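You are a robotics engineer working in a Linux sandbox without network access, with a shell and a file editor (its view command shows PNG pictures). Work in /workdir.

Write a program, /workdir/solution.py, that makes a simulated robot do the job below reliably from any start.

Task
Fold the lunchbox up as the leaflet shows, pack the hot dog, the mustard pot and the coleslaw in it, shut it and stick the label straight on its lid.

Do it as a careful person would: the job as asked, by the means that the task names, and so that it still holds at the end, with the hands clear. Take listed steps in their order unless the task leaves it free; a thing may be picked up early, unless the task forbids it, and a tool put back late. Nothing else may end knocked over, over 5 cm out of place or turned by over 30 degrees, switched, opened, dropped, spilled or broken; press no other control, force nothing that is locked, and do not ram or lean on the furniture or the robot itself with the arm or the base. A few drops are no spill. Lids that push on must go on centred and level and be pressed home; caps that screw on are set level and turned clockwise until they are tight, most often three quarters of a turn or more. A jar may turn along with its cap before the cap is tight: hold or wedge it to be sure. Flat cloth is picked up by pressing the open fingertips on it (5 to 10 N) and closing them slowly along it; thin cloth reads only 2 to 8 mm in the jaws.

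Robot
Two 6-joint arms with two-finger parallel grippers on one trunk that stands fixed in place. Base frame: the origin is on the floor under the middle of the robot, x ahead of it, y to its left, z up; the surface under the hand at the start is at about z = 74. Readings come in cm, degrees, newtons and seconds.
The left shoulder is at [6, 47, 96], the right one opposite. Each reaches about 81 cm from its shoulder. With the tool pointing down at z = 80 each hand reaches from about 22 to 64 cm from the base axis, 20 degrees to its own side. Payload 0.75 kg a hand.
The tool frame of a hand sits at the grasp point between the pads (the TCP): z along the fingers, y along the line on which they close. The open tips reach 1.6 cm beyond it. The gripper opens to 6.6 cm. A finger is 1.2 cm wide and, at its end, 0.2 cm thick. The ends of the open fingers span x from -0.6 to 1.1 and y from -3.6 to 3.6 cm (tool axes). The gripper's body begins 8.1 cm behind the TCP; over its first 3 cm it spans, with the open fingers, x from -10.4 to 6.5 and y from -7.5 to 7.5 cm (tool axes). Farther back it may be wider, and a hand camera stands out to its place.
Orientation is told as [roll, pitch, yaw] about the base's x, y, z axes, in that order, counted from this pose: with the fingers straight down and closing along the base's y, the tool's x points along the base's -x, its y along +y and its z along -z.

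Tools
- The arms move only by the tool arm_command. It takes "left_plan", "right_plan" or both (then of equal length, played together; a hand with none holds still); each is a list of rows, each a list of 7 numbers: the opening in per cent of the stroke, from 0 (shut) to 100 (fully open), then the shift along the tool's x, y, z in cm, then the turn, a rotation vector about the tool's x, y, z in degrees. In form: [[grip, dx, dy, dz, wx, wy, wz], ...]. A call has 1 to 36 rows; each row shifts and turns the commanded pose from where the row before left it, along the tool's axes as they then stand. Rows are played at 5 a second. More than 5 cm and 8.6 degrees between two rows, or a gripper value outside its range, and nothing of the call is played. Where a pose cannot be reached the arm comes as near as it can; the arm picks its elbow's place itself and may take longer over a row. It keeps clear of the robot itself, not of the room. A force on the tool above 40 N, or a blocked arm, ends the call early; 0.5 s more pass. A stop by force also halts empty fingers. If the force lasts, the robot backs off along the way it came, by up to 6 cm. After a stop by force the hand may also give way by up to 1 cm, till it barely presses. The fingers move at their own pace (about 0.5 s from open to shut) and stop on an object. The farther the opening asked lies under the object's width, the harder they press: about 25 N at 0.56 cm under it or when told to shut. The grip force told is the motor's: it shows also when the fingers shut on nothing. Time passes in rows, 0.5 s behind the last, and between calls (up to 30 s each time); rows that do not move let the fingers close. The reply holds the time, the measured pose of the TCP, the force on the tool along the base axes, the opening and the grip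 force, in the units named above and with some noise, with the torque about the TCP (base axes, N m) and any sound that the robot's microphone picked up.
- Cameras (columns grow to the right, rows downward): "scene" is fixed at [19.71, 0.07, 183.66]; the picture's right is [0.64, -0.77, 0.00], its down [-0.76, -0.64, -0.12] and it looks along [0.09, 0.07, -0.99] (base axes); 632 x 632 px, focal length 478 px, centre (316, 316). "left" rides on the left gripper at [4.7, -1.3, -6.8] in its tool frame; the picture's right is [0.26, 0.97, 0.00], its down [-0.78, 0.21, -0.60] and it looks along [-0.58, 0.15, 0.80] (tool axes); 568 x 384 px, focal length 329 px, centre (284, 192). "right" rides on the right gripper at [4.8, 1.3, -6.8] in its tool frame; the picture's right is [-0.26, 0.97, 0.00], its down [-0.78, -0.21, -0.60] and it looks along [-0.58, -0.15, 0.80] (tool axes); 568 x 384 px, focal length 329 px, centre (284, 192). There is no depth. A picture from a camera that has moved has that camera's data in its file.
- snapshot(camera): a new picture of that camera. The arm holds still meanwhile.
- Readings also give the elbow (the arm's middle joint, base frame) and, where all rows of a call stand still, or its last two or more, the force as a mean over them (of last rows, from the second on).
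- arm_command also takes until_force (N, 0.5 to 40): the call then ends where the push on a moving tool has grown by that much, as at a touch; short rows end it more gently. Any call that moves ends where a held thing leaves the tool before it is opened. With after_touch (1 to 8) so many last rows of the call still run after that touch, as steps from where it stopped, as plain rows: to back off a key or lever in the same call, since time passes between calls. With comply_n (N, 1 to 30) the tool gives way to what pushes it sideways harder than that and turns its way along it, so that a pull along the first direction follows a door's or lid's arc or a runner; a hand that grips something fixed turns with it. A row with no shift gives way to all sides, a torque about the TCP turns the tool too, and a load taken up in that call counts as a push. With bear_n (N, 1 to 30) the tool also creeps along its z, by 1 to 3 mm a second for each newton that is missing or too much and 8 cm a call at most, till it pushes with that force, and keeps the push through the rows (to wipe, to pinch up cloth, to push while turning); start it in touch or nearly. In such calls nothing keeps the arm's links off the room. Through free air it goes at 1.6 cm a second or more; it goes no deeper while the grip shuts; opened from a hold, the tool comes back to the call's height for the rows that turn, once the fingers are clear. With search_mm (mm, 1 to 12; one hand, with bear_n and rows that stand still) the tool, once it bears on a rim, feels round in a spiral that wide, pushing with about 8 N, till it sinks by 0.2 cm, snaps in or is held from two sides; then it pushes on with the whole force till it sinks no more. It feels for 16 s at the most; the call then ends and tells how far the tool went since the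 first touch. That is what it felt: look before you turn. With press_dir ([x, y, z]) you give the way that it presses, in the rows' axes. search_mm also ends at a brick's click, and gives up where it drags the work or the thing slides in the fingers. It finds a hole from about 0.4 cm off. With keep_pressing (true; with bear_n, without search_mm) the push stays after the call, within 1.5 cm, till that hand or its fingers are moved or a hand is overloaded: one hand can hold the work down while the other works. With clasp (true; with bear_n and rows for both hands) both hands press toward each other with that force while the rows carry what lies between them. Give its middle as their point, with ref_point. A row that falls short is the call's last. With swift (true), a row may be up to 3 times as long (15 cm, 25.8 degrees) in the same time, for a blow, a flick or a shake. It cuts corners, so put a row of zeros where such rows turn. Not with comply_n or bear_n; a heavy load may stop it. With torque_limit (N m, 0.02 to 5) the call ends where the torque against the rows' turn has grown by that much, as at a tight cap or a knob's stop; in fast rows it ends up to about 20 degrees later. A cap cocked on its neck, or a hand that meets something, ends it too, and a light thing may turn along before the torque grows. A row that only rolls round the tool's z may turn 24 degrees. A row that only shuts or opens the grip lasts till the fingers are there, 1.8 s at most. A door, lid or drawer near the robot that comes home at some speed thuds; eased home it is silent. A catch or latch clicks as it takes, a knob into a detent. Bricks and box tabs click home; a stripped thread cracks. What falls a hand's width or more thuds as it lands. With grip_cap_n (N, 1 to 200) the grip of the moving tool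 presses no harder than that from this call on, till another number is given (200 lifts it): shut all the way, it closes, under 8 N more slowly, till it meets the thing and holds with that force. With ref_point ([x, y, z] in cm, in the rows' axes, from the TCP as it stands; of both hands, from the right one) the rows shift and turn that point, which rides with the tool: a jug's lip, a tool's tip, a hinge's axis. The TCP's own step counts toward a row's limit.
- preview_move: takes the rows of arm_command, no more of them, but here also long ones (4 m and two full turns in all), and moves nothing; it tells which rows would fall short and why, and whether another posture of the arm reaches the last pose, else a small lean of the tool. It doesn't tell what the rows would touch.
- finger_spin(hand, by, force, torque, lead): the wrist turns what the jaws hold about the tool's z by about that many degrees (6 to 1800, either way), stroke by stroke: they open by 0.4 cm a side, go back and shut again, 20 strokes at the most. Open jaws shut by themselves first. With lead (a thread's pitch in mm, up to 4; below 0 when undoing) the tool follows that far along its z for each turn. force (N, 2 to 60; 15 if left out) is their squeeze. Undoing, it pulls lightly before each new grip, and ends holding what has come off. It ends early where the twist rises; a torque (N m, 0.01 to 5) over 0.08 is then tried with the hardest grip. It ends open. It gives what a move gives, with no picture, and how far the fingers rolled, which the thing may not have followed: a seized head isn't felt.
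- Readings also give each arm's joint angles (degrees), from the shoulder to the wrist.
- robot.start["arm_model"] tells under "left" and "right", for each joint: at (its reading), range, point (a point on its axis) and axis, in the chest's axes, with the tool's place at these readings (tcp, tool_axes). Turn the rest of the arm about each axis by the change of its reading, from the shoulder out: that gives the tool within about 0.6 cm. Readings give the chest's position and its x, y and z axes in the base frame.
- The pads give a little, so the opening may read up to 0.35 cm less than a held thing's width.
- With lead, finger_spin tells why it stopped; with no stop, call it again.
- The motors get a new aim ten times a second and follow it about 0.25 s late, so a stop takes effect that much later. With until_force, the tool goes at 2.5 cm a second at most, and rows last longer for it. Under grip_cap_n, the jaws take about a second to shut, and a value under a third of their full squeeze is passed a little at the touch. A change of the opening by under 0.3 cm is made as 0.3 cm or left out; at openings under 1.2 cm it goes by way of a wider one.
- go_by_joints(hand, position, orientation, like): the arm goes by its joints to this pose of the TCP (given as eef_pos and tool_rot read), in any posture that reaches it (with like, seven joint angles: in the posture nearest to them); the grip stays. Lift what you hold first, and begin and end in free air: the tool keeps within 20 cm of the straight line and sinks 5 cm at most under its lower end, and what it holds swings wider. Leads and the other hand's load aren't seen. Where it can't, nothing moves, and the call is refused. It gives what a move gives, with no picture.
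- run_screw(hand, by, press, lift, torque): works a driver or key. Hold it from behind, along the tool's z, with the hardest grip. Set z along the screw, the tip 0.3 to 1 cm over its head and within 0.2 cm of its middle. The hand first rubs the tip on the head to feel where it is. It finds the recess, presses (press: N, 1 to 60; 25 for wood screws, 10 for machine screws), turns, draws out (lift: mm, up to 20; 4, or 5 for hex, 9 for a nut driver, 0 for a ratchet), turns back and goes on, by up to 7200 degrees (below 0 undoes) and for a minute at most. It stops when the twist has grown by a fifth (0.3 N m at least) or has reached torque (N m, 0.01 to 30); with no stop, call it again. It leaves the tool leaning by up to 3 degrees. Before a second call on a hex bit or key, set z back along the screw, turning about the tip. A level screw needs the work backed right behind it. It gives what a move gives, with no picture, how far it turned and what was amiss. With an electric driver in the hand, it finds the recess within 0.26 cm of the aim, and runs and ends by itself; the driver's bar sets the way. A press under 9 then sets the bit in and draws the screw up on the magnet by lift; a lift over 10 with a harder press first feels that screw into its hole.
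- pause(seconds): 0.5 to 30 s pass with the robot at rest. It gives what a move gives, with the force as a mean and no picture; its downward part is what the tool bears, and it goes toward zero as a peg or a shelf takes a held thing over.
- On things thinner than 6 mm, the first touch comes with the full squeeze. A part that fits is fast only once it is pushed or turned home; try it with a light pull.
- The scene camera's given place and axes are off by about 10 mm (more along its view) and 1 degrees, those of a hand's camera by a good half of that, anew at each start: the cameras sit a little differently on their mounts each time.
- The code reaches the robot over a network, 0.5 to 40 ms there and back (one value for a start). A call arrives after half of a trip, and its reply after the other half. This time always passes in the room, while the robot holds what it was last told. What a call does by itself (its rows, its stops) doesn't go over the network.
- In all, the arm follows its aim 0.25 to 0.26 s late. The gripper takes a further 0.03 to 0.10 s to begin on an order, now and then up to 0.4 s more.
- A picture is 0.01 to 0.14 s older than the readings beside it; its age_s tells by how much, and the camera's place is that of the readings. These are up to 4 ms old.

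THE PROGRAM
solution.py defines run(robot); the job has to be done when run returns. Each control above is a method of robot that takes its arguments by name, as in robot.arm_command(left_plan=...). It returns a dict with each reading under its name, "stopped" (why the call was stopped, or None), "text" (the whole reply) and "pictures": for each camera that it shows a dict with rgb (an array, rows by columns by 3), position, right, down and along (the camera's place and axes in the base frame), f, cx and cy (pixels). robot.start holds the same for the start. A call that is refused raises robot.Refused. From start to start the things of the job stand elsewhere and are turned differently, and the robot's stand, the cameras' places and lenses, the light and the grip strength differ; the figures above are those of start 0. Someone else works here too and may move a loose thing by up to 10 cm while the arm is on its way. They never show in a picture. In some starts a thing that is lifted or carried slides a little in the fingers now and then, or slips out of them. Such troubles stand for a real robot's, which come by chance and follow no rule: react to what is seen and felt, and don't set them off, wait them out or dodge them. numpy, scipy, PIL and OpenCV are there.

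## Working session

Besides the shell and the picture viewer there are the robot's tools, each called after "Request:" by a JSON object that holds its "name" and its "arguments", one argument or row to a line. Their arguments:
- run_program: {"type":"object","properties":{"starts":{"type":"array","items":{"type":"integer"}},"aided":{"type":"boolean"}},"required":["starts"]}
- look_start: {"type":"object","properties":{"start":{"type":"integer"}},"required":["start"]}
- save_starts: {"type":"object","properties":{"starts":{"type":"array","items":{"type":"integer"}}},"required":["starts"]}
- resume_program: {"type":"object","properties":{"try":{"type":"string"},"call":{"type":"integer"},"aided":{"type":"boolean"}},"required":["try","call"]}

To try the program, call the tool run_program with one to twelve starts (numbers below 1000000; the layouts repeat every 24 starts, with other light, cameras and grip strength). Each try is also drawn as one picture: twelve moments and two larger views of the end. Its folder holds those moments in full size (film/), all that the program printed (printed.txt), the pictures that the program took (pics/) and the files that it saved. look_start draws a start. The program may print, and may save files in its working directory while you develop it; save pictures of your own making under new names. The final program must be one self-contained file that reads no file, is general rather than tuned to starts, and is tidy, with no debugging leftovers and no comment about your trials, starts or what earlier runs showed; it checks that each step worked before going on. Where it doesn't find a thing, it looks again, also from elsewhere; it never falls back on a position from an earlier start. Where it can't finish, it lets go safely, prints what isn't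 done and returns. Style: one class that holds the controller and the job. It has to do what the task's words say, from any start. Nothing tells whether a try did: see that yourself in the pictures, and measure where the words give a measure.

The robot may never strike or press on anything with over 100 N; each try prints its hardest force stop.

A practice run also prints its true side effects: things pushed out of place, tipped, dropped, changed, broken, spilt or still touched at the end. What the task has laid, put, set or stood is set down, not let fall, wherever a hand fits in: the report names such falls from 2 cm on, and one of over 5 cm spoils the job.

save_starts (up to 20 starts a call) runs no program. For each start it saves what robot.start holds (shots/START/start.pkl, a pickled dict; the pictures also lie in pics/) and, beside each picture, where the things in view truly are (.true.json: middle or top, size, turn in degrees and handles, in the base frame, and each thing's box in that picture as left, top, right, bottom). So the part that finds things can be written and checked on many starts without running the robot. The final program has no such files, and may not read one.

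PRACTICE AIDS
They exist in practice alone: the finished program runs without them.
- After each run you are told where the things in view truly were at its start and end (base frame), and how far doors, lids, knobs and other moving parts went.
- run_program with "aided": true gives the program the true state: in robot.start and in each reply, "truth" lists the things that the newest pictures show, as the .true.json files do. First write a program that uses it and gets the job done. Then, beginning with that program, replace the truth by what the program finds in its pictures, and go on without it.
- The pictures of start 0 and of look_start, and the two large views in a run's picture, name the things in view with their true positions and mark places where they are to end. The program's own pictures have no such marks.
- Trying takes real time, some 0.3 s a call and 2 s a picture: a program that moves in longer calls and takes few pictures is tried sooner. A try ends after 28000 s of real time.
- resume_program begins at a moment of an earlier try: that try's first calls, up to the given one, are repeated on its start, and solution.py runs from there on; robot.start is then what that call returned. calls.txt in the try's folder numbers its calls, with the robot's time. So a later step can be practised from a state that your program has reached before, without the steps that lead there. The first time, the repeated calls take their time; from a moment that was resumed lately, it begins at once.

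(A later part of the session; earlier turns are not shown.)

```bash
cd /workdir && python3 -c "
import json,pickle,glob
import numpy as np
from collections import defaultdict
A=defaultdict(list)
ex={}
for s in range(24):
    T={}
    for f in glob.glob(f'shots/{s}/pics/*.true.json'):
        for t in json.load(open(f))['things']: T[t['name']]=t
    b=T['lunchbox']; c=np.array(b['centre'])
    # yaw from parts
    a=np.radians(b['yaw']+90)
    if 'lunchbox lid' in T:
        d=np.array(T['lunchbox lid']['centre'])-c; a=np.arctan2(d[1],d[0])
    R=np.array([[np.cos(a),np.sin(a),0],[-np.sin(a),np.cos(a),0],[0,0,1]])
    for n,t in T.items():
        ex[n]=t
        if 'pivot' in t:
            A[n].append(np.r_[R@(np.array(t['centre'])-c),R@(np.array(t['pivot'])-c),R@np.array(t['axis']), R@(np.array(t.get('handles',[c])[0])-c), t['now']])
        if n=='lunchbox inside': A[n].append(R@(np.array(t['top'])-c))
    if 'label feeder' in T: print(s,T['label feeder'],T['label'])
np.set_printoptions(precision=2,suppress=True,linewidth=200)
for n in sorted(A): print(f'{n:28s}',len(A[n]),np.mean(A[n],0), ex[n].get('shut_open'))
"
```

```text
3 {'name': 'label feeder', 'centre': [36.7, -26.9, 77.7], 'size': [12.0, 11.8, 7.5], 'yaw': -83.0, 'tilt': 0, 'foot_top_z': [74.0, 81.5]} {'name': 'label', 'centre': [34.1, -27.2, 81.5], 'size': [7.6, 11.4, 0.0], 'yaw': -83.0, 'tilt': 0, 'foot_top_z': [81.4, 81.6]}
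15 {'name': 'label feeder', 'centre': [30.1, -27.5, 77.7], 'size': [12.0, 11.8, 7.5], 'yaw': -103.0, 'tilt': 0, 'foot_top_z': [74.0, 81.5]} {'name': 'label', 'centre': [27.6, -27.0, 81.5], 'size': [7.6, 11.4, 0.0], 'yaw': -103.0, 'tilt': 0, 'foot_top_z': [81.4, 81.6]}
18 {'name': 'label feeder', 'centre': [26.8, -28.7, 77.7], 'size': [12.0, 11.8, 7.5], 'yaw': -91.0, 'tilt': 0, 'foot_top_z': [74.0, 81.5]} {'name': 'label', 'centre': [24.2, -28.7, 81.5], 'size': [7.6, 11.4, 0.0], 'yaw': -91.0, 'tilt': 0, 'foot_top_z': [81.4, 81.6]}
lunchbox back wall           21 [ 9.57  0.   -0.01  6.41  0.   -0.01  0.   -1.    0.    0.    0.    0.    0.  ] [90.0, 0.0]
lunchbox front wall          17 [-9.53 -0.03 -0.01 -6.4  -0.01 -0.01 -0.    1.    0.    0.    0.    0.    0.  ] [90.0, 0.0]
lunchbox inside              22 [0.4  0.   0.17] None
lunchbox left back ear       15 [ 9.42 12.86  0.01  9.61 10.01 -0.01  1.    0.    0.    9.01 15.21  0.01  0.  ] [90.0, 0.0]
lunchbox left front ear      1 [-9.34 12.89  0.   -9.58 10.04  0.    1.   -0.    0.   -8.95 15.18  0.    0.  ] [90.0, 0.0]
lunchbox left inner wall     19 [-0.03 20.42 -0.02 -0.01 17.32  0.01  1.    0.    0.   -0.03 22.73 -0.03  0.  ] [90.0, 0.0]
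lunchbox left lid wing       8 [19.06 11.59 -0.03 18.78  9.25  0.    1.    0.    0.   20.41 13.85 -0.03  0.  ] [90.0, 0.0]
lunchbox left outer wall     11 [-0.01 13.5   0.01 -0.   10.32  0.    1.    0.    0.    0.    0.    0.    0.  ] [90.0, 0.0]
lunchbox left wall top       15 [-0.03 17.01  0.01 -0.02 16.62  0.01  1.    0.    0.    0.    0.    0.    0.  ] [90.0, 0.0]
lunchbox lid                 11 [18.97  0.   -0.01 12.71 -0.02 -0.01  0.   -1.    0.    0.    0.    0.    0.  ] [90.0, 0.0]
lunchbox right back ear      23 [  9.44 -12.85  -0.02   9.65  -9.99  -0.01  -1.    -0.     0.     9.05 -15.19  -0.01   0.  ] [90.0, 0.0]
lunchbox right front ear     15 [ -9.4  -12.87   0.    -9.61 -10.01   0.    -1.    -0.     0.    -8.99 -15.22   0.     0.  ] [90.0, 0.0]
lunchbox right inner wall    21 [  0.04 -20.43   0.     0.03 -17.33   0.    -1.    -0.     0.     0.06 -22.74   0.     0.  ] [90.0, 0.0]
lunchbox right lid wing      13 [ 19.09 -11.53  -0.01  18.8   -9.19  -0.01  -1.    -0.     0.    20.47 -13.77  -0.01   0.  ] [90.0, 0.0]
lunchbox right outer wall    24 [  0.02 -13.5    0.     0.03 -10.33   0.    -1.    -0.     0.     0.     0.     0.     0.  ] [90.0, 0.0]
lunchbox right wall top      23 [  0.02 -16.97   0.     0.02 -16.63   0.    -1.    -0.     0.     0.     0.     0.     0.  ] [90.0, 0.0]
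lunchbox tuck flap           2 [27.98 -0.    0.   25.2   0.01  0.   -0.   -1.    0.   30.    0.    0.    0.  ] [90.0, 0.0]
```

Request:
{"name": "look_start", "arguments": {
  "start": 1
}}

```text
clock: 0.0
left_eef_pos: [35.82, 30.43, 100.87]
left_tool_rot: [0.2, 0.4, -0.3]
left_force: [0.4, 0.2, -0.6]
left_torque: [0.03, 0.0, 0.05]
left_finger_gap: 6.59
left_grip_force: 0.1
left_joint angles: [29.0, -2.3, 0.0, 102.6, 0.1, 80.2, 28.7]
left_elbow: [10.2, 44.7, 126.2]
right_eef_pos: [28.92, 1.13, 94.8]
right_tool_rot: [-0.8, 0.3, 0.0]
right_force: [0.2, 0.0, 0.5]
right_torque: [-0.01, -0.01, -0.03]
right_finger_gap: 6.59
right_grip_force: 0.0
right_joint angles: [64.6, 39.4, 0.0, 51.8, 0.0, 89.7, 64.5]
right_elbow: [16.1, -25.69, 115.39]
chest position: [0.02, -0.0, 95.99]
chest axes: [[1.0, -0.0004, 0.0], [0.0004, 1.0, 0.0], [0.0, 0.0, 1.0]]
pictures: runs/003_start1/pics/000_scene.png, runs/003_start1/pics/000_right.png, runs/003_start1/pics/000_left.png
```

```bash
cd /workdir && cat > solution.py <<'EOF'
import numpy as np, time, os
from scipy.spatial.transform import Rotation as Rot
R0=np.diag([-1.,1,-1])
def rpy(r,p,y): return Rot.from_euler('xyz',[r,p,y],degrees=True).as_matrix()@R0
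class C:
    def __init__(s,robot):
        s.r=robot; s.last=robot.start
        s.p={h:np.array(s.last[h+'_eef_pos']) for h in('left','right')}
        s.R={h:rpy(*s.last[h+'_tool_rot']) for h in('left','right')}
        s.g={'left':100,'right':100}
    def go(s,tg,step=4,**kw):
        n=1
        for h,(p,R,g) in tg.items():
            n=max(n,int(np.ceil(np.linalg.norm(np.array(p)-s.p[h])/step)),int(np.ceil(np.degrees(Rot.from_matrix(s.R[h].T@R).magnitude())/8)))
        plans={}
        for h,(p,R,g) in tg.items():
            w=Rot.from_matrix(s.R[h].T@R).as_rotvec()/n; d=(np.array(p)-s.p[h])/n
            rows=[];Rc=s.R[h]
            for i in range(n):
                rows.append([g,*map(float,Rc.T@d),*map(float,np.degrees(w))]); Rc=Rc@Rot.from_rotvec(w).as_matrix()
            plans[h+'_plan']=rows; s.p[h]=np.array(p,float); s.R[h]=R
        t=time.time()
        s.last=s.r.arm_command(**plans,**kw)
        print('GO',{h:list(v[0]) for h,v in tg.items()},'real',time.time()-t, 'pics',list(s.last['pictures']));print(s.last['text'])
def run(robot):
    print(os.getcwd(), [a for a in dir(robot) if not a.startswith('_')])
    c=C(robot)
    c.go({'right':([45,-5,100],rpy(0,-20,10),100),'left':([40,55,105],rpy(0,0,0),100)})
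    t=time.time();r=robot.snapshot(camera='right');print(time.time()-t,r['text'],r.get('truth'))
    c.go({'right':([55,0,98],rpy(0,-30,10),100)})
    robot.snapshot(camera='right')
    c.go({'right':([40,-45,105],rpy(0,0,0),100),'left':([56,14,98],rpy(0,-30,-10),100)})
    robot.snapshot(camera='left')
    c.go({'left':([30,12,105],rpy(0,35,0),100)})
    robot.snapshot(camera='left')
    c.go({'left':([40,60,105],rpy(0,0,0),0)})
    robot.snapshot(camera='left')
    r=robot.snapshot(camera='scene');print(r.get('truth'))
EOF
```

```text
(no output)
```

Request:
{"name": "run_program", "arguments": {
  "starts": [1],
  "aided": true
}}

```text
start 1: the program ran to its end; ended at 12 s after 11 calls; force stops 0; side effects: none; picture: runs/004_start1/film.png
truly, at the start (base frame, cm): lunchbox middle [29.9, 11.1, 74.2], turned -93.0 degrees; hot dog middle [36.6, 40.5, 76.0], turned -104.0 degrees; lunchbox inside top [30.3, 11.1, 74.3], turned -93.0 degrees; mustard pot middle [57.1, 27.6, 75.3], turned -62.0 degrees; coleslaw middle [48.3, 41.3, 75.7], turned -180.0 degrees; label middle [41.7, -33.7, 81.5], turned -79.0 degrees; lunchbox right outer wall middle [29.2, -2.3, 74.2], turned to 0.0 degrees (shut 90.0, open 0.0); lunchbox right wall top middle [29.0, -5.8, 74.2], turned to 0.0 degrees (shut 90.0, open 0.0); lunchbox right front ear middle [19.8, -1.2, 74.2], turned to -0.0 degrees (shut 90.0, open 0.0); lunchbox right inner wall middle [28.8, -9.3, 74.2], turned to 0.0 degrees (shut 90.0, open 0.0); lunchbox right back ear middle [38.7, -2.2, 74.1], turned to 0.0 degrees (shut 90.0, open 0.0); lunchbox front wall middle [20.4, 11.6, 74.2], turned to 0.0 degrees (shut 90.0, open 0.0); lunchbox back wall middle [39.5, 10.6, 74.1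], turned to 0.0 degrees (shut 90.0, open 0.0); lunchbox left inner wall middle [31.0, 31.5, 74.2], turned to -0.0 degrees (shut 90.0, open 0.0); lunchbox left wall top middle [30.8, 28.1, 74.2], turned to -0.0 degrees (shut 90.0, open 0.0); lunchbox left outer wall middle [30.7, 24.6, 74.2], turned to 0.0 degrees (shut 90.0, open 0.0)
truly, at the end (base frame, cm): lunchbox middle [29.9, 11.1, 74.2], turned -93.0 degrees; hot dog middle [36.6, 40.5, 76.0], turned -104.0 degrees; lunchbox inside top [30.3, 11.1, 74.3], turned -93.0 degrees; mustard pot middle [57.1, 27.6, 75.3], turned -62.0 degrees; coleslaw middle [48.3, 41.3, 75.7], turned -180.0 degrees; label middle [41.7, -33.7, 81.5], turned -79.0 degrees; label feeder middle [44.3, -33.3, 77.7], turned -79.0 degrees; pink runner stone middle [35.0, -56.0, 74.9], turned -90.0 degrees; crank arm middle [43.1, -60.7, 76.8], turned -90.0 degrees; thumb nut middle [25.0, -54.5, 74.8], turned 180.0 degrees; mill bridge middle [48.5, -61.5, 76.4], turned -90.0 degrees; thumb nut middle [25.0, -60.5, 74.8], turned 180.0 degrees; parts rest middle [46.5, -61.5, 74.8], turned -90.0 degrees; grey bed stone middle [35.0, -65.0, 74.9], turned -90.0 degrees; catch cup middle [26.0, -68.0, 76.7], turned -90.0 degrees; lunchbox left inner wall middle [31.0, 31.5, 74.2], turned to -0.0 degrees (shut 90.0, open 0.0)
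truly, parts that move: lunchbox right outer wall turns from 90 (shut) to 0 (open) degrees: 0 at the start, 0 to 0 on the way, 0 at the end; lunchbox right wall top turns from 90 (shut) to 0 (open) degrees: 0 at the start, 0 to 0 on the way, 0 at the end; lunchbox right front ear turns from 90 (shut) to 0 (open) degrees: -0 at the start, -0 to -0 on the way, -0 at the end; lunchbox right inner wall turns from 90 (shut) to 0 (open) degrees: 0 at the start, 0 to 0 on the way, 0 at the end; lunchbox right back ear turns from 90 (shut) to 0 (open) degrees: 0 at the start, 0 to 0 on the way, 0 at the end; lunchbox front wall turns from 90 (shut) to 0 (open) degrees: 0 at the start, 0 to 0 on the way, 0 at the end; lunchbox back wall turns from 90 (shut) to 0 (open) degrees: 0 at the start, 0 to 0 on the way, 0 at the end; lunchbox left inner wall turns from 90 (shut) to 0 (open) degrees: -0 at the start, -0 to -0 on the way, -0 at the end
0.04, -0.15, -0.01]
right_finger_gap: 6.59
right_grip_force: 0.0
right_joint angles: [-0.3, -6.5, 0.0, 97.0, 0.8, 94.0, -0.3]
right_elbow: [8.5, -46.99, 126.5]
left joints allow a turn about the tool's z of: [150.0, -190.0]
chest position: [0.02, -0.0, 95.99]
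chest axes: [[1.0, 0.0, 0.0], [0.0, 1.0, 0.0], [0.0, 0.0, 1.0]]
[{'name': 'lunchbox', 'centre': [29.9, 11.1, 74.2], 'size': [20.6, 12.8, 0.3], 'yaw': -93.0, 'tilt': 0, 'foot_top_z': [74.0, 74.3]}, {'name': 'hot dog', 'centre': [36.6, 40.5, 76.0], 'size': [16.6, 5.4, 3.6], 'yaw': -104.0, 'tilt': 1, 'foot_top_z': [74.0, 77.9]}, {'name': 'lunchbox inside', 'top': [30.3, 11.1, 74.3], 'size': [16.2, 10.1], 'yaw': -93.0}, {'name': 'mustard pot', 'centre': [57.1, 27.6, 75.3], 'size': [4.4, 4.4, 2.7], 'yaw': -62.0, 'tilt': 0, 'foot_top_z': [74.0, 76.7]}, {'name': 'coleslaw', 'centre': [48.3, 41.3, 75.7], 'size': [5.6, 5.6, 3.4], 'yaw': -180.0, 'tilt': 0, 'foot_top_z': [74.0, 77.4]}, {'name': 'label', 'centre': [41.7, -33.7, 81.5], 'size': [7.6, 11.4, 0.0], 'yaw': -79.0, 'tilt': 0, 'foot_top_z': [81.4, 81.6]}, {'name': 'label feeder', 'centre': [44.3, -33.3, 77.7], 'size': [12.0, 11.8, 7.5], 'yaw': -79.0, 'tilt': 0, 'foot_top_z': [74.0, 81.5]}, {'name': 'pink runner stone', 'centre': [35.0, -56.0, 74.9], 'size': [4.4, 4.4, 1.8], 'yaw': -90.0, 'tilt': 0, 'foot_top_z': [74.0, 75.8]}, {'name': 'crank arm', 'centre': [43.1, -60.7, 76.8], 'size': [10.4, 2.1, 2.5], 'yaw': -90.0, 'tilt': 0, 'foot_top_z': [75.6, 78.1]}, {'name': 'thumb nut', 'centre': [25.0, -54.5, 74.8], 'size': [2.7, 2.7, 1.5], 'yaw': 180.0, 'tilt': 0, 'foot_top_z': [74.0, 75.5]}, {'name': 'mill bridge', 'centre': [48.5, -61.5, 76.4], 'size': [16.0, 5.8, 1.6], 'yaw': -90.0, 'tilt': 0, 'foot_top_z': [75.6, 77.2]}, {'name': 'thumb nut', 'centre': [25.0, -60.5, 74.8], 'size': [2.7, 2.7, 1.5], 'yaw': 180.0, 'tilt': 0, 'foot_top_z': [74.0, 75.5]}, {'name': 'parts rest', 'centre': [46.5, -61.5, 74.8], 'size': [18.0, 10.0, 1.6], 'yaw': -90.0, 'tilt': 0, 'foot_top_z': [74.0, 75.6]}, {'name': 'grey bed stone', 'centre': [35.0,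 -65.0, 74.9], 'size': [4.7, 4.7, 1.8], 'yaw': -90.0, 'tilt': 0, 'foot_top_z': [74.0, 75.8]}, {'name': 'catch cup', 'centre': [26.0, -68.0, 76.7], 'size': [5.6, 5.6, 5.5], 'yaw': -90.0, 'tilt': 0, 'foot_top_z': [74.0, 79.5]}, {'name': 'lunchbox left inner wall', 'centre': [31.0, 31.5, 74.2], 'handles': [[31.1, 33.8, 74.1]], 'moves': 'turns', 'axis': [1.0, -0.05, 0.0], 'pivot': [30.9, 28.4, 74.2], 'now': -0.0, 'shut_open': [90.0, 0.0]}]
```

```bash
cd /workdir/runs/004_start1; ls . pics film; cat calls.txt | cut -c1-300; grep -v "chest\|elbow" printed.txt | cut -c1-260 | head -110
```

```text
.:
calls.txt
film
film.png
pics
printed.txt
solution.py

film:
00_0s.png
01_0s.png
02_6s.png
03_6s.png
04_6s.png
05_12s.png
06_12s.png
07_12s.png
08_12s.png
09_12s.png
10_12s.png
11_12s.png

pics:
000_left.json
000_left.png
000_right.json
000_right.png
000_scene.json
000_scene.png
002_right.json
002_right.png
004_right.json
004_right.png
007_left.json
007_left.png
009_left.json
009_left.png
012_left.json
012_left.png
013_scene.json
013_scene.png
1 1.9 s arm_command
2 2.0 s snapshot
3 3.1 s arm_command
4 3.1 s snapshot
5 6.2 s arm_command
6 6.3 s snapshot
7 8.6 s arm_command
8 8.6 s snapshot
9 11.8 s arm_command
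10 11.8 s snapshot
11 11.8 s snapshot
/workdir/runs/004_start1 ['Refused', 'start']
GO {'right': [45, -5, 100], 'left': [40, 55, 105]} real 2.5391764640808105 pics []
clock: 1.9
left_eef_pos: [39.75, 54.88, 104.91]
left_tool_rot: [-0.5, 0.0, 0.1]
left_force: [-8.9, -1.8, -5.4]
left_torque: [0.07, -0.2, -0.02]
left_finger_gap: 6.59
left_grip_force: 0.1
left_joint angles: [-13.5, -2.3, 0.0, 94.9, 0.5, 87.6, -13.4]
right_eef_pos: [44.84, -4.84, 98.49]
right_tool_rot: [-0.9, -18.1, 10.1]
right_force: [-3.2, -3.2, -4.2]
right_torque: [-0.11, 0.25, -0.06]
right_finger_gap: 6.59
right_grip_force: 0.0
right_joint angles: [51.7, 36.8, 0.0, 51.2, -12.8, 79.2, 42.7]
left joints allow a turn about the tool's z of: [160.0, -180.0]
right joints allow a turn about the tool's z of: [130.0, -210.0]
0.5379550457000732 taken [{'name': 'lunchbox', 'centre': [29.9, 11.1, 74.2], 'size': [20.6, 12.8, 0.3], 'yaw': -93.0, 'tilt': 0, 'foot_top_z': [74.0, 74.3]}, {'name': 'hot dog', 'centre': [36.6, 40.5, 76.0], 'size': [16.6, 5.4, 3.6], 'yaw': -104.0, 'tilt': 1, 
GO {'right': [55, 0, 98]} real 1.4195871353149414 pics []
clock: 3.1
left_eef_pos: [39.75, 55.01, 104.94]
left_tool_rot: [-0.6, 0.0, 0.2]
left_force: [-8.4, -2.1, -3.8]
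left_torque: [0.1, -0.21, 0.04]
left_finger_gap: 6.59
left_grip_force: 0.0
left_joint angles: [-13.7, -2.3, 0.0, 94.8, 0.6, 87.7, -13.6]
right_eef_pos: [51.06, -1.86, 99.29]
right_tool_rot: [0.8, -26.0, 9.8]
right_force: [-6.1, -7.3, -0.5]
right_torque: [0.2, -0.08, 0.06]
right_finger_gap: 6.59
right_grip_force: 0.1
right_joint angles: [49.9, 56.5, 0.0, 14.8, -15.7, 87.9, 37.5]
right hand out of reach, approached as far as the arm can: row 2 (row 2: the arm is stretched; short by 0.5 cm and 0.0 degrees)
right joints allow a turn about the tool's z of: [130.0, -210.0]
GO {'right': [40, -45, 105], 'left': [56, 14, 98]} real 4.055290460586548 pics []
clock: 6.2
left_eef_pos: [55.43, 14.34, 98.16]
left_tool_rot: [0.2, -29.5, -9.8]
left_force: [-11.2, 8.3, -2.2]
left_torque: [-0.04, 0.09, 0.01]
left_finger_gap: 6.59
left_grip_force: 0.1
left_joint angles: [38.0, 31.0, 0.0, 64.9, -16.0, 58.7, 33.5]
right_eef_pos: [37.13, -46.79, 106.35]
right_tool_rot: [0.8, 4.3, 0.1]
right_force: [11.2, -0.1, 3.7]
right_torque: [0.08, -0.28, -0.04]
right_finger_gap: 6.59
right_grip_force: 0.0
right_joint angles: [0.0, -6.3, 0.0, 96.7, 0.8, 94.0, -0.1]
left joints allow a turn about the tool's z of: [200.0, -140.0]
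right joints allow a turn about the tool's z of: [170.0, -170.0]
GO {'left': [30, 12, 105]} real 2.786646842956543 pics []
clock: 8.6
left_eef_pos: [30.43, 11.94, 103.77]
left_tool_rot: [1.3, 35.1, 1.1]
left_force: [12.6, -12.3, 2.9]
left_torque: [-0.1, -0.25, 0.09]
left_finger_gap: 6.59
left_grip_force: 0.0
left_joint angles: [44.5, 30.5, 0.0, 57.0, 26.3, 117.0, 52.1]
right_eef_pos: [37.03, -46.89, 106.34]
right_tool_rot: [0.8, 4.4, 0.0]
right_force: [9.4, 0.6, 2.6]
right_torque: [0.05, -0.18, 0.0]
right_finger_gap: 6.59
right_grip_force: 0.2
right_joint angles: [-0.3, -6.4, 0.0, 96.9, 0.8, 94.0, -0.3]
left joints allow a turn about the tool's z of: [220.0, -120.0]
GO {'left': [40, 60, 105]} real 3.6409714221954346 pics []
clock: 11.8
left_eef_pos: [39.86, 59.89, 104.78]
left_tool_rot: [-0.6, 0.4, 0.0]
left_force: [-8.5, -3.0, -2.7]
left_torque: [-0.05, 0.23, -0.01]
left_finger_gap: 0.0
left_grip_force: 22.9
left_joint angles: [-21.1, 1.0, 0.0, 91.2, 0.4, 88.4, -21.1]
right_eef_pos: [36.98, -46.9, 106.33]
right_tool_rot: [0.8, 4.5, 0.0]
right_force: [8.7, 0.2, 3.6]
right_torque: [0.04, -0.15, -0.01]
right_finger_gap: 6.59
right_grip_force: 0.0
right_joint angles: [-0.3, -6.5, 0.0, 97.0, 0.8, 94.0, -0.3]
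left joints allow a turn about the tool's z of: [150.0, -190.0]
[{'name': 'lunchbox', 'centre': [29.9, 11.1, 74.2], 'size': [20.6, 12.8, 0.3], 'yaw': -93.0, 'tilt': 0, 'foot_top_z': [74.0, 74.3]}, {'name': 'hot dog', 'centre': [36.6, 40.5, 76.0], 'size': [16.6, 5.4, 3.6], 'yaw': -104.0, 'tilt': 1, 'foot_top_z': [74.0, 77.9
```

```bash
cd /workdir && python3 -c "
from PIL import Image
d='runs/004_start1/pics/'
Image.open(d+'007_left.png').rotate(180).resize((1704,1152),Image.LANCZOS).save('v/a.png')
M=Image.new('RGB',(568*2,384*2))
for i,n in enumerate(['002_right','004_right','009_left','012_left']): M.paste(Image.open(d+n+'.png').rotate(180),((i%2)*568,(i//2)*384))
M=M.resize((1704,1152),Image.LANCZOS)
M.save('v/b.png')
"
```

```text
(no output)
```

View /workdir/v/a.png

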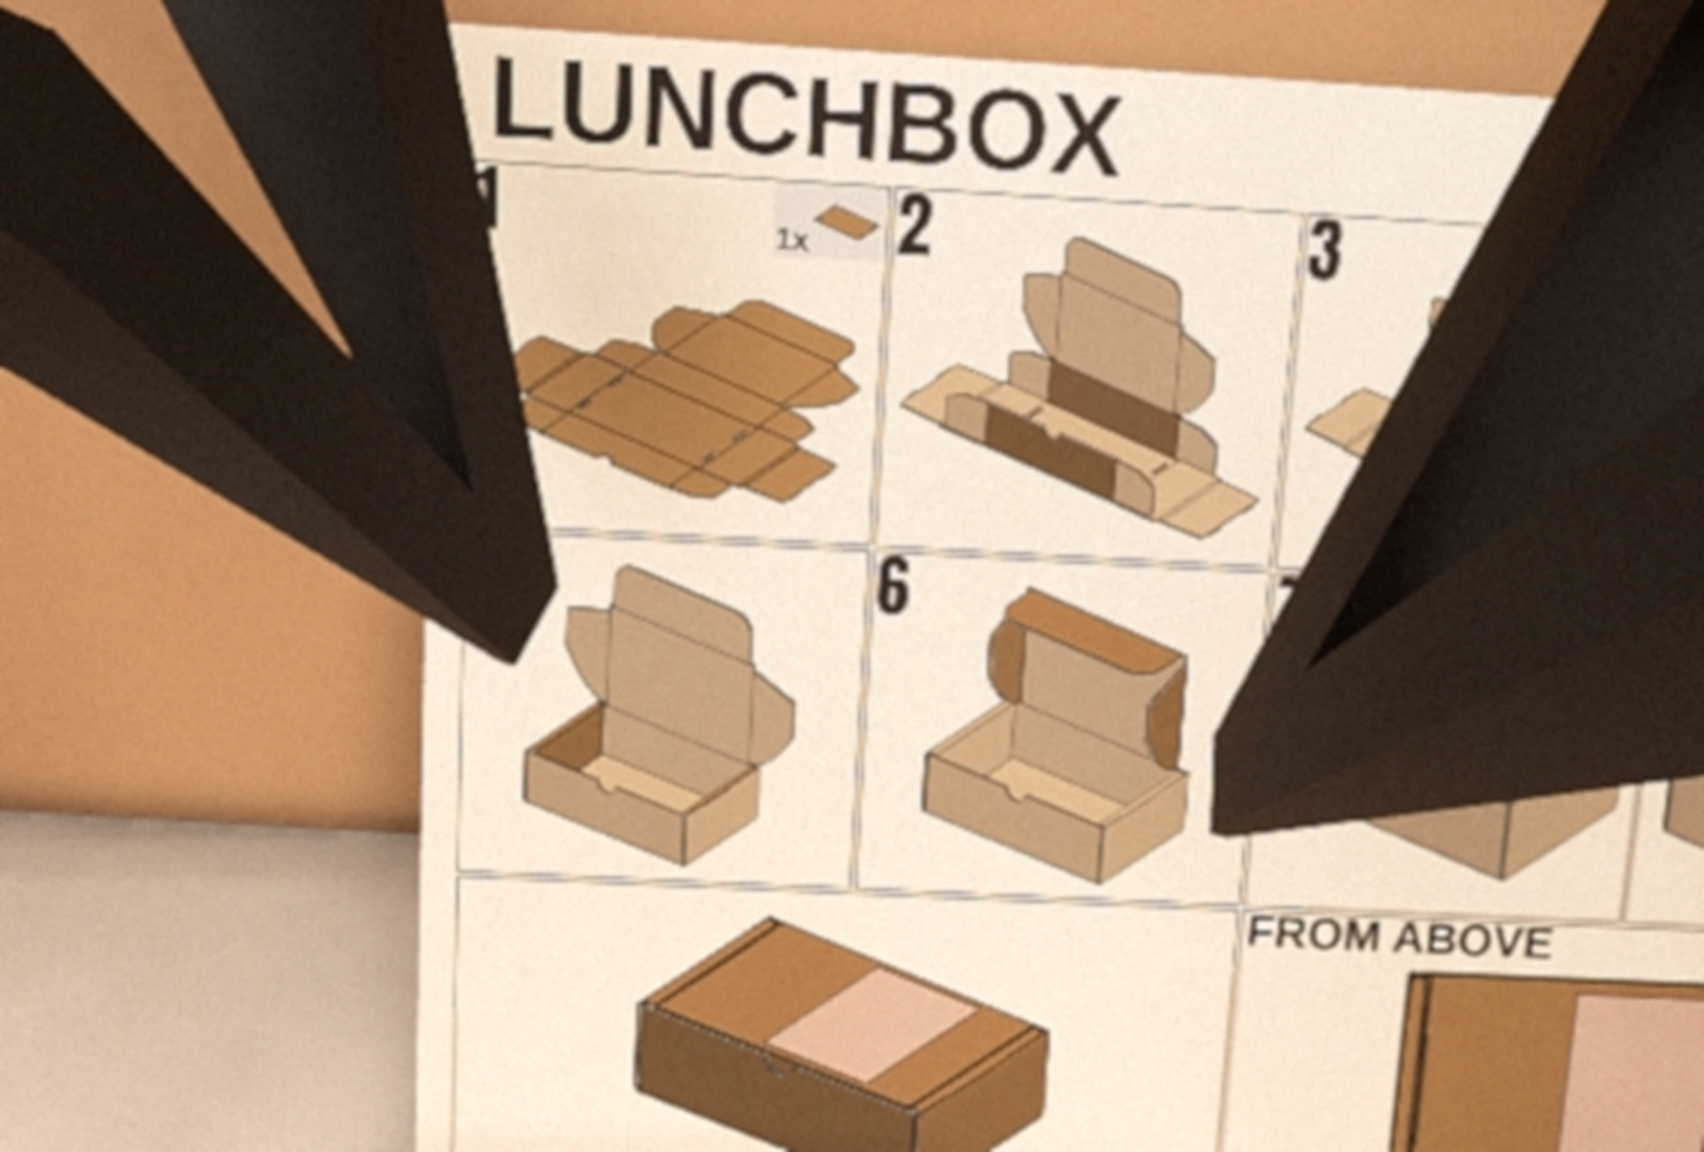

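View /workdir/v/b.png

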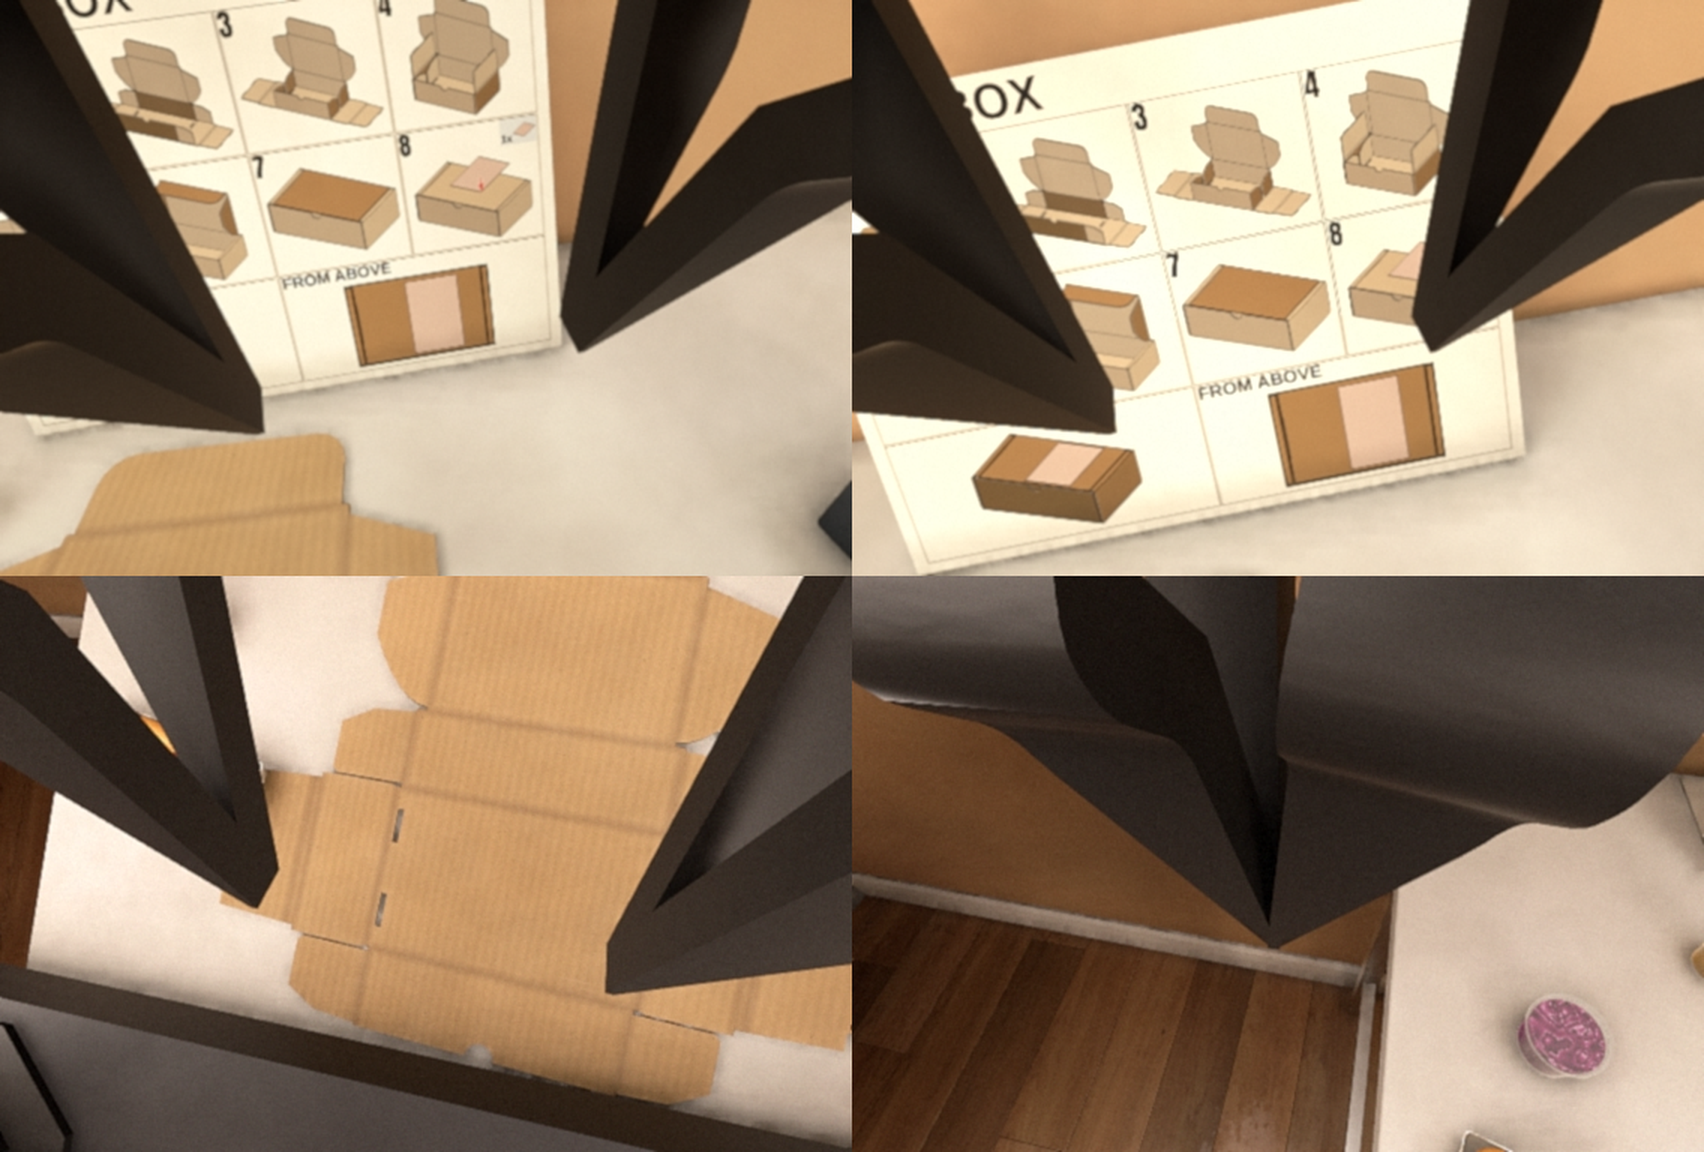

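```bash
cd /workdir && python3 -c "
import cv2,scipy,numpy;print(cv2.__version__,scipy.__version__,numpy.__version__)
try:
    import matplotlib;print('mpl')
except Exception as e: print(e)
"; which gcc g++ cc; mkdir -p dev && cat > dev/util.py <<'EOF'
import json,pickle,glob,cv2
import numpy as np
from PIL import Image
np.set_printoptions(precision=2,suppress=True,linewidth=200)
def loadpic(path):
    path=path[:-4] if path.endswith('.png') else path
    d=json.load(open(path+'.json')); d={k:(np.array(v) if isinstance(v,list) else v) for k,v in d.items()}
    d['rgb']=np.array(Image.open(path+'.png').convert('RGB')); return d
def truth(s):
    T={}
    for f in glob.glob(f'/workdir/shots/{s}/pics/*.true.json'):
        for t in json.load(open(f))['things']: T[t['name']]=t
    return T
def start(s): return pickle.load(open(f'/workdir/shots/{s}/start.pkl','rb'))
def proj(p,X):
    d=np.asarray(X,float)-p['position']; z=d@p['along']
    return np.stack([p['cx']+p['f']*(d@p['right'])/z,p['cy']+p['f']*(d@p['down'])/z],-1)
def save(name,img): Image.fromarray(np.clip(img,0,255).astype(np.uint8)).save('/workdir/v/'+name+'.png')
def grid(imgs,cols):
    h=max(i.shape[0] for i in imgs);w=max(i.shape[1] for i in imgs)
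    M=np.zeros((h*((len(imgs)+cols-1)//cols),w*cols,3),np.uint8)
    for k,i in enumerate(imgs): M[(k//cols)*h:(k//cols)*h+i.shape[0],(k%cols)*w:(k%cols)*w+i.shape[1]]=i
    return M
EOF
cat > dev/t1.py <<'EOF'
from util import *
ims=[]
for s in range(24):
    p=start(s)['pictures']['scene']
    xs=np.arange(90,5,-.33);ys=np.arange(70,-60,-.33)
    X=np.stack([*np.meshgrid(xs,ys,indexing='ij'),np.full((len(xs),len(ys)),74.)],-1)
    uv=proj(p,X).astype(np.float32)
    im=cv2.remap(p['rgb'],uv[...,0],uv[...,1],cv2.INTER_LINEAR)
    for x in range(10,90,10):
        for y in range(-60,70,10): cv2.circle(im,(int((70-y)/.33),int((90-x)/.33)),2 if (x==30 and y==0) else 1,(0,0,255),-1)
    cv2.putText(im,str(s),(5,20),0,.7,(0,255,0),2)
    ims.append(im)
save('a',grid(ims,5))
EOF
cd dev && python3 t1.py
```

```text
4.12.0 1.16.1 2.3.5
No module named 'matplotlib'which: no gcc in (/usr/local/sbin:/usr/local/bin:/usr/sbin:/usr/bin:/sbin:/bin)
which: no g++ in (/usr/local/sbin:/usr/local/bin:/usr/sbin:/usr/bin:/sbin:/bin)
which: no cc in (/usr/local/sbin:/usr/local/bin:/usr/sbin:/usr/bin:/sbin:/bin)
```

View /workdir/v/a.png

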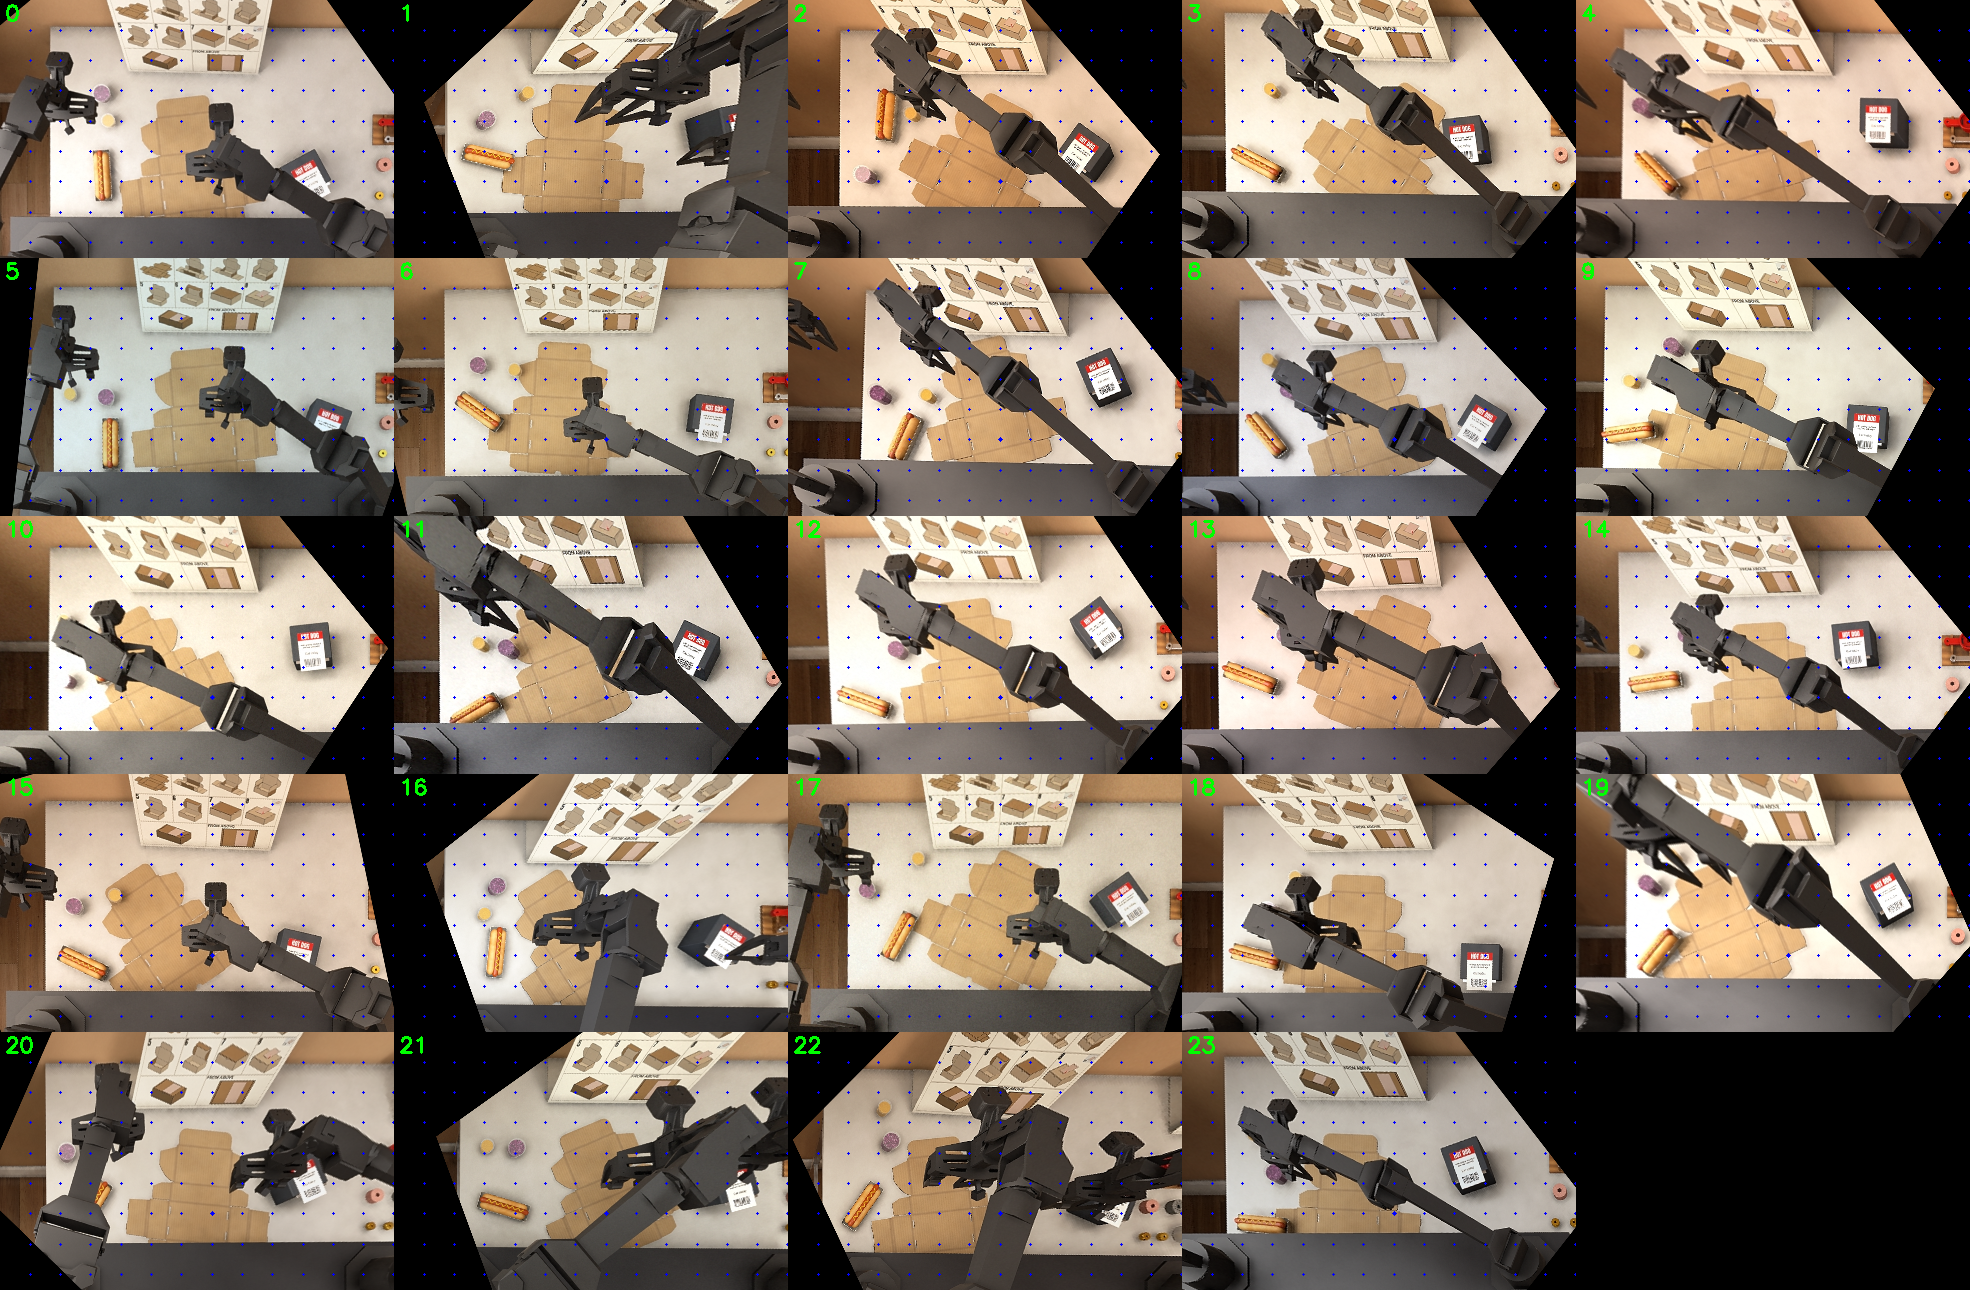

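```bash
cd /workdir && cat > dev/kin.py <<'EOF'
import numpy as np
from scipy.spatial.transform import Rotation as Rot
SH={'left':np.array([6.,47,96]),'right':np.array([6.,-47,96])}
L1,L2,L3,OFF=30.59,30.0,19.97,11.24
LIM=np.array([[-175,175],[-104,70],[2,178],[-175,175],[-105,126],[-175,175]],float)
R0=np.diag([-1.,1,-1])
def rpy(r,p,y): return Rot.from_euler('xyz',[r,p,y],degrees=True).as_matrix()@R0
def torpy(R): return Rot.from_matrix(R@R0).as_euler('xyz',degrees=True)
def Rx(a):
    c,s=np.cos(np.radians(a)),np.sin(np.radians(a));return np.array([[1,0,0],[0,c,-s],[0,s,c]])
def Ry(a):
    c,s=np.cos(np.radians(a)),np.sin(np.radians(a));return np.array([[c,0,s],[0,1,0],[-s,0,c]])
def Rz(a):
    c,s=np.cos(np.radians(a)),np.sin(np.radians(a));return np.array([[c,-s,0],[s,c,0],[0,0,1]])
def aim(az,tilt,roll=0):
    """tool points to azimuth az, tilt from straight down; roll about tool z"""
    return Rz(az)@Ry(180-tilt)@Rz(roll)
def fk(h,a,pts=False):
    A=Rz(a[0]); e=SH[h]+A@Ry(a[1]+OFF)[:,2]*L1
    B=A@Ry(a[1]+a[2]); w=e+B[:,2]*L2
    R=B@Rz(a[3])@Ry(a[4])@Rz(a[5]); p=w+R[:,2]*L3
    return (p,R,e,w) if pts else (p,R)
def ik(h,p,R,flip=False):
    w=np.asarray(p)-R[:,2]*L3-SH[h]; a1=np.degrees(np.arctan2(w[1],w[0])); r=np.hypot(w[0],w[1]); d=np.hypot(r,w[2])
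    if d>L1+L2: return None
    a2=np.degrees(np.arctan2(r,w[2])-np.arccos((L1**2+d*d-L2**2)/(2*L1*d)))-OFF
    a3=180-np.degrees(np.arccos((L1**2+L2**2-d*d)/(2*L1*L2)))+OFF
    M=(Rz(a1)@Ry(a2+a3)).T@R
    a5=np.degrees(np.arccos(np.clip(M[2,2],-1,1))); a4=np.degrees(np.arctan2(M[1,2],M[0,2])); a6=np.degrees(np.arctan2(M[2,1],-M[2,0]))
    if flip: a4=(a4+360)%360-180;a5=-a5;a6=(a6+360)%360-180
    return np.array([a1,a2,a3,a4,a5,a6])
def ok(h,p,R,m=3,dmax=59):
    if np.linalg.norm(np.asarray(p)-R[:,2]*L3-SH[h])>dmax: return False
    a=ik(h,p,R); return bool(np.all(a>LIM[:,0]+m) and np.all(a<LIM[:,1]-m))
def qa(h,q):
    q=np.array(q)[[0,1,3,4,5,6]]
    return q*np.array([-1,1,1,-1,1,-1]) if h=='left' else q
EOF
cat > dev/base0.py <<'EOF'
import numpy as np, time, os, pickle
from kin import *
class C:
    def __init__(s,robot):
        s.r=robot; s.last=robot.start; s.log=[]
        s.p={h:np.array(s.last[h+'_eef_pos']) for h in SH}
        s.R={h:rpy(*s.last[h+'_tool_rot']) for h in SH}
        s.g={'left':100,'right':100}
    def rec(s,kind,**kw):
        s.log.append(dict(kind=kind,p=dict(s.p),R=dict(s.R),rep={k:v for k,v in s.last.items() if k!='pictures'},**kw))
    def go(s,tg,step=4,tail=1,**kw):
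        n=1
        for h,(p,R,g) in tg.items():
            n=max(n,int(np.ceil(np.linalg.norm(np.array(p)-s.p[h])/step)),int(np.ceil(np.degrees(Rot.from_matrix(s.R[h].T@R).magnitude())/8)))
        plans={}
        for h,(p,R,g) in tg.items():
            w=Rot.from_matrix(s.R[h].T@R).as_rotvec()/n; d=(np.array(p)-s.p[h])/n
            rows=[];Rc=s.R[h]
            for i in range(n):
                rows.append([g,*map(float,Rc.T@d),*map(float,np.degrees(w))]); Rc=Rc@Rot.from_rotvec(w).as_matrix()
            rows+=[[g,0,0,0,0,0,0]]*tail
            plans[h+'_plan']=rows; s.p[h]=np.array(p,float); s.R[h]=R
        s.last=s.r.arm_command(**plans,**kw)
        for h in tg: s.show(h)
        s.extra()
        s.rec('go',hands=list(tg))
    def extra(s):
        for l in s.last['text'].split('\n'):
            if not l.startswith(('left_','right_','clock','chest')) and 'allow a turn' not in l: print('   !!',l)
    def show(s,h):
        L=s.last; R=rpy(*L[h+'_tool_rot'])
        print(L['clock'],h,'cmd',np.round(s.p[h],1),'err',np.round(L[h+'_eef_pos']-s.p[h],2),np.round(Rot.from_matrix(R@s.R[h].T).as_rotvec(degrees=True),1),'F',L[h+'_force'],'gap',L[h+'_finger_gap'])
    def snap(s,cam):
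        r=s.r.snapshot(camera=cam); s.rec('snap',cam=cam,pic=r['pictures'][cam],truth=r.get('truth')); return r
    def save(s): pickle.dump(s.log,open('log.pkl','wb'))
EOF
cat > solution.py <<'EOF'
import sys; sys.path.insert(0,'/workdir/dev')
from base0 import *
def run(robot):
    c=C(robot)
    T={t['name']:t for t in robot.start['truth']}; b=np.array(T['lunchbox']['centre'])
    park={'left':([34,52,104],aim(0,0),100),'right':([34,-52,104],aim(0,0),100)}
    c.go(park); r=c.snap('scene'); print(r.keys())
    rng=np.random.default_rng(int(b[0]*10))
    for h,sg in (('left',1),('right',-1)):
        k=0
        while k<16:
            p=b+[rng.uniform(-2,14),sg*rng.uniform(-2,20),rng.uniform(12,22)]
            R=aim(-sg*rng.uniform(30,120),rng.uniform(-15,40),rng.uniform(-100,100))
            cam=p+R@[4.7,-1.3*sg,-6.8]; al=R@[-.58,.15*sg,.8]; hit=cam+al*(74-cam[2])/al[2]
            if al[2]>-.5 or np.linalg.norm(hit[:2]-b[:2]-[8,0])>16 or not ok(h,p,R,10) : continue
            S=Rot.from_matrix(c.R[h].T@R).as_rotvec()
            if np.linalg.norm(S)>1.6 or not all(ok(h,c.p[h]+(p-c.p[h])*t,c.R[h]@Rot.from_rotvec(S*t).as_matrix(),5) for t in np.linspace(0,1,12)): continue
            c.go({h:(p,R,100)}); c.snap(h); k+=1
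            if k==3:
                for i in range(3): c.go({h:(p,R,100)})
        c.go({h:(c.p[h]+[0,10*sg,5],aim(-sg*50,10),100)})
        c.go({h:park[h]})
    c.save()
EOF
```

```text
(no output)
```

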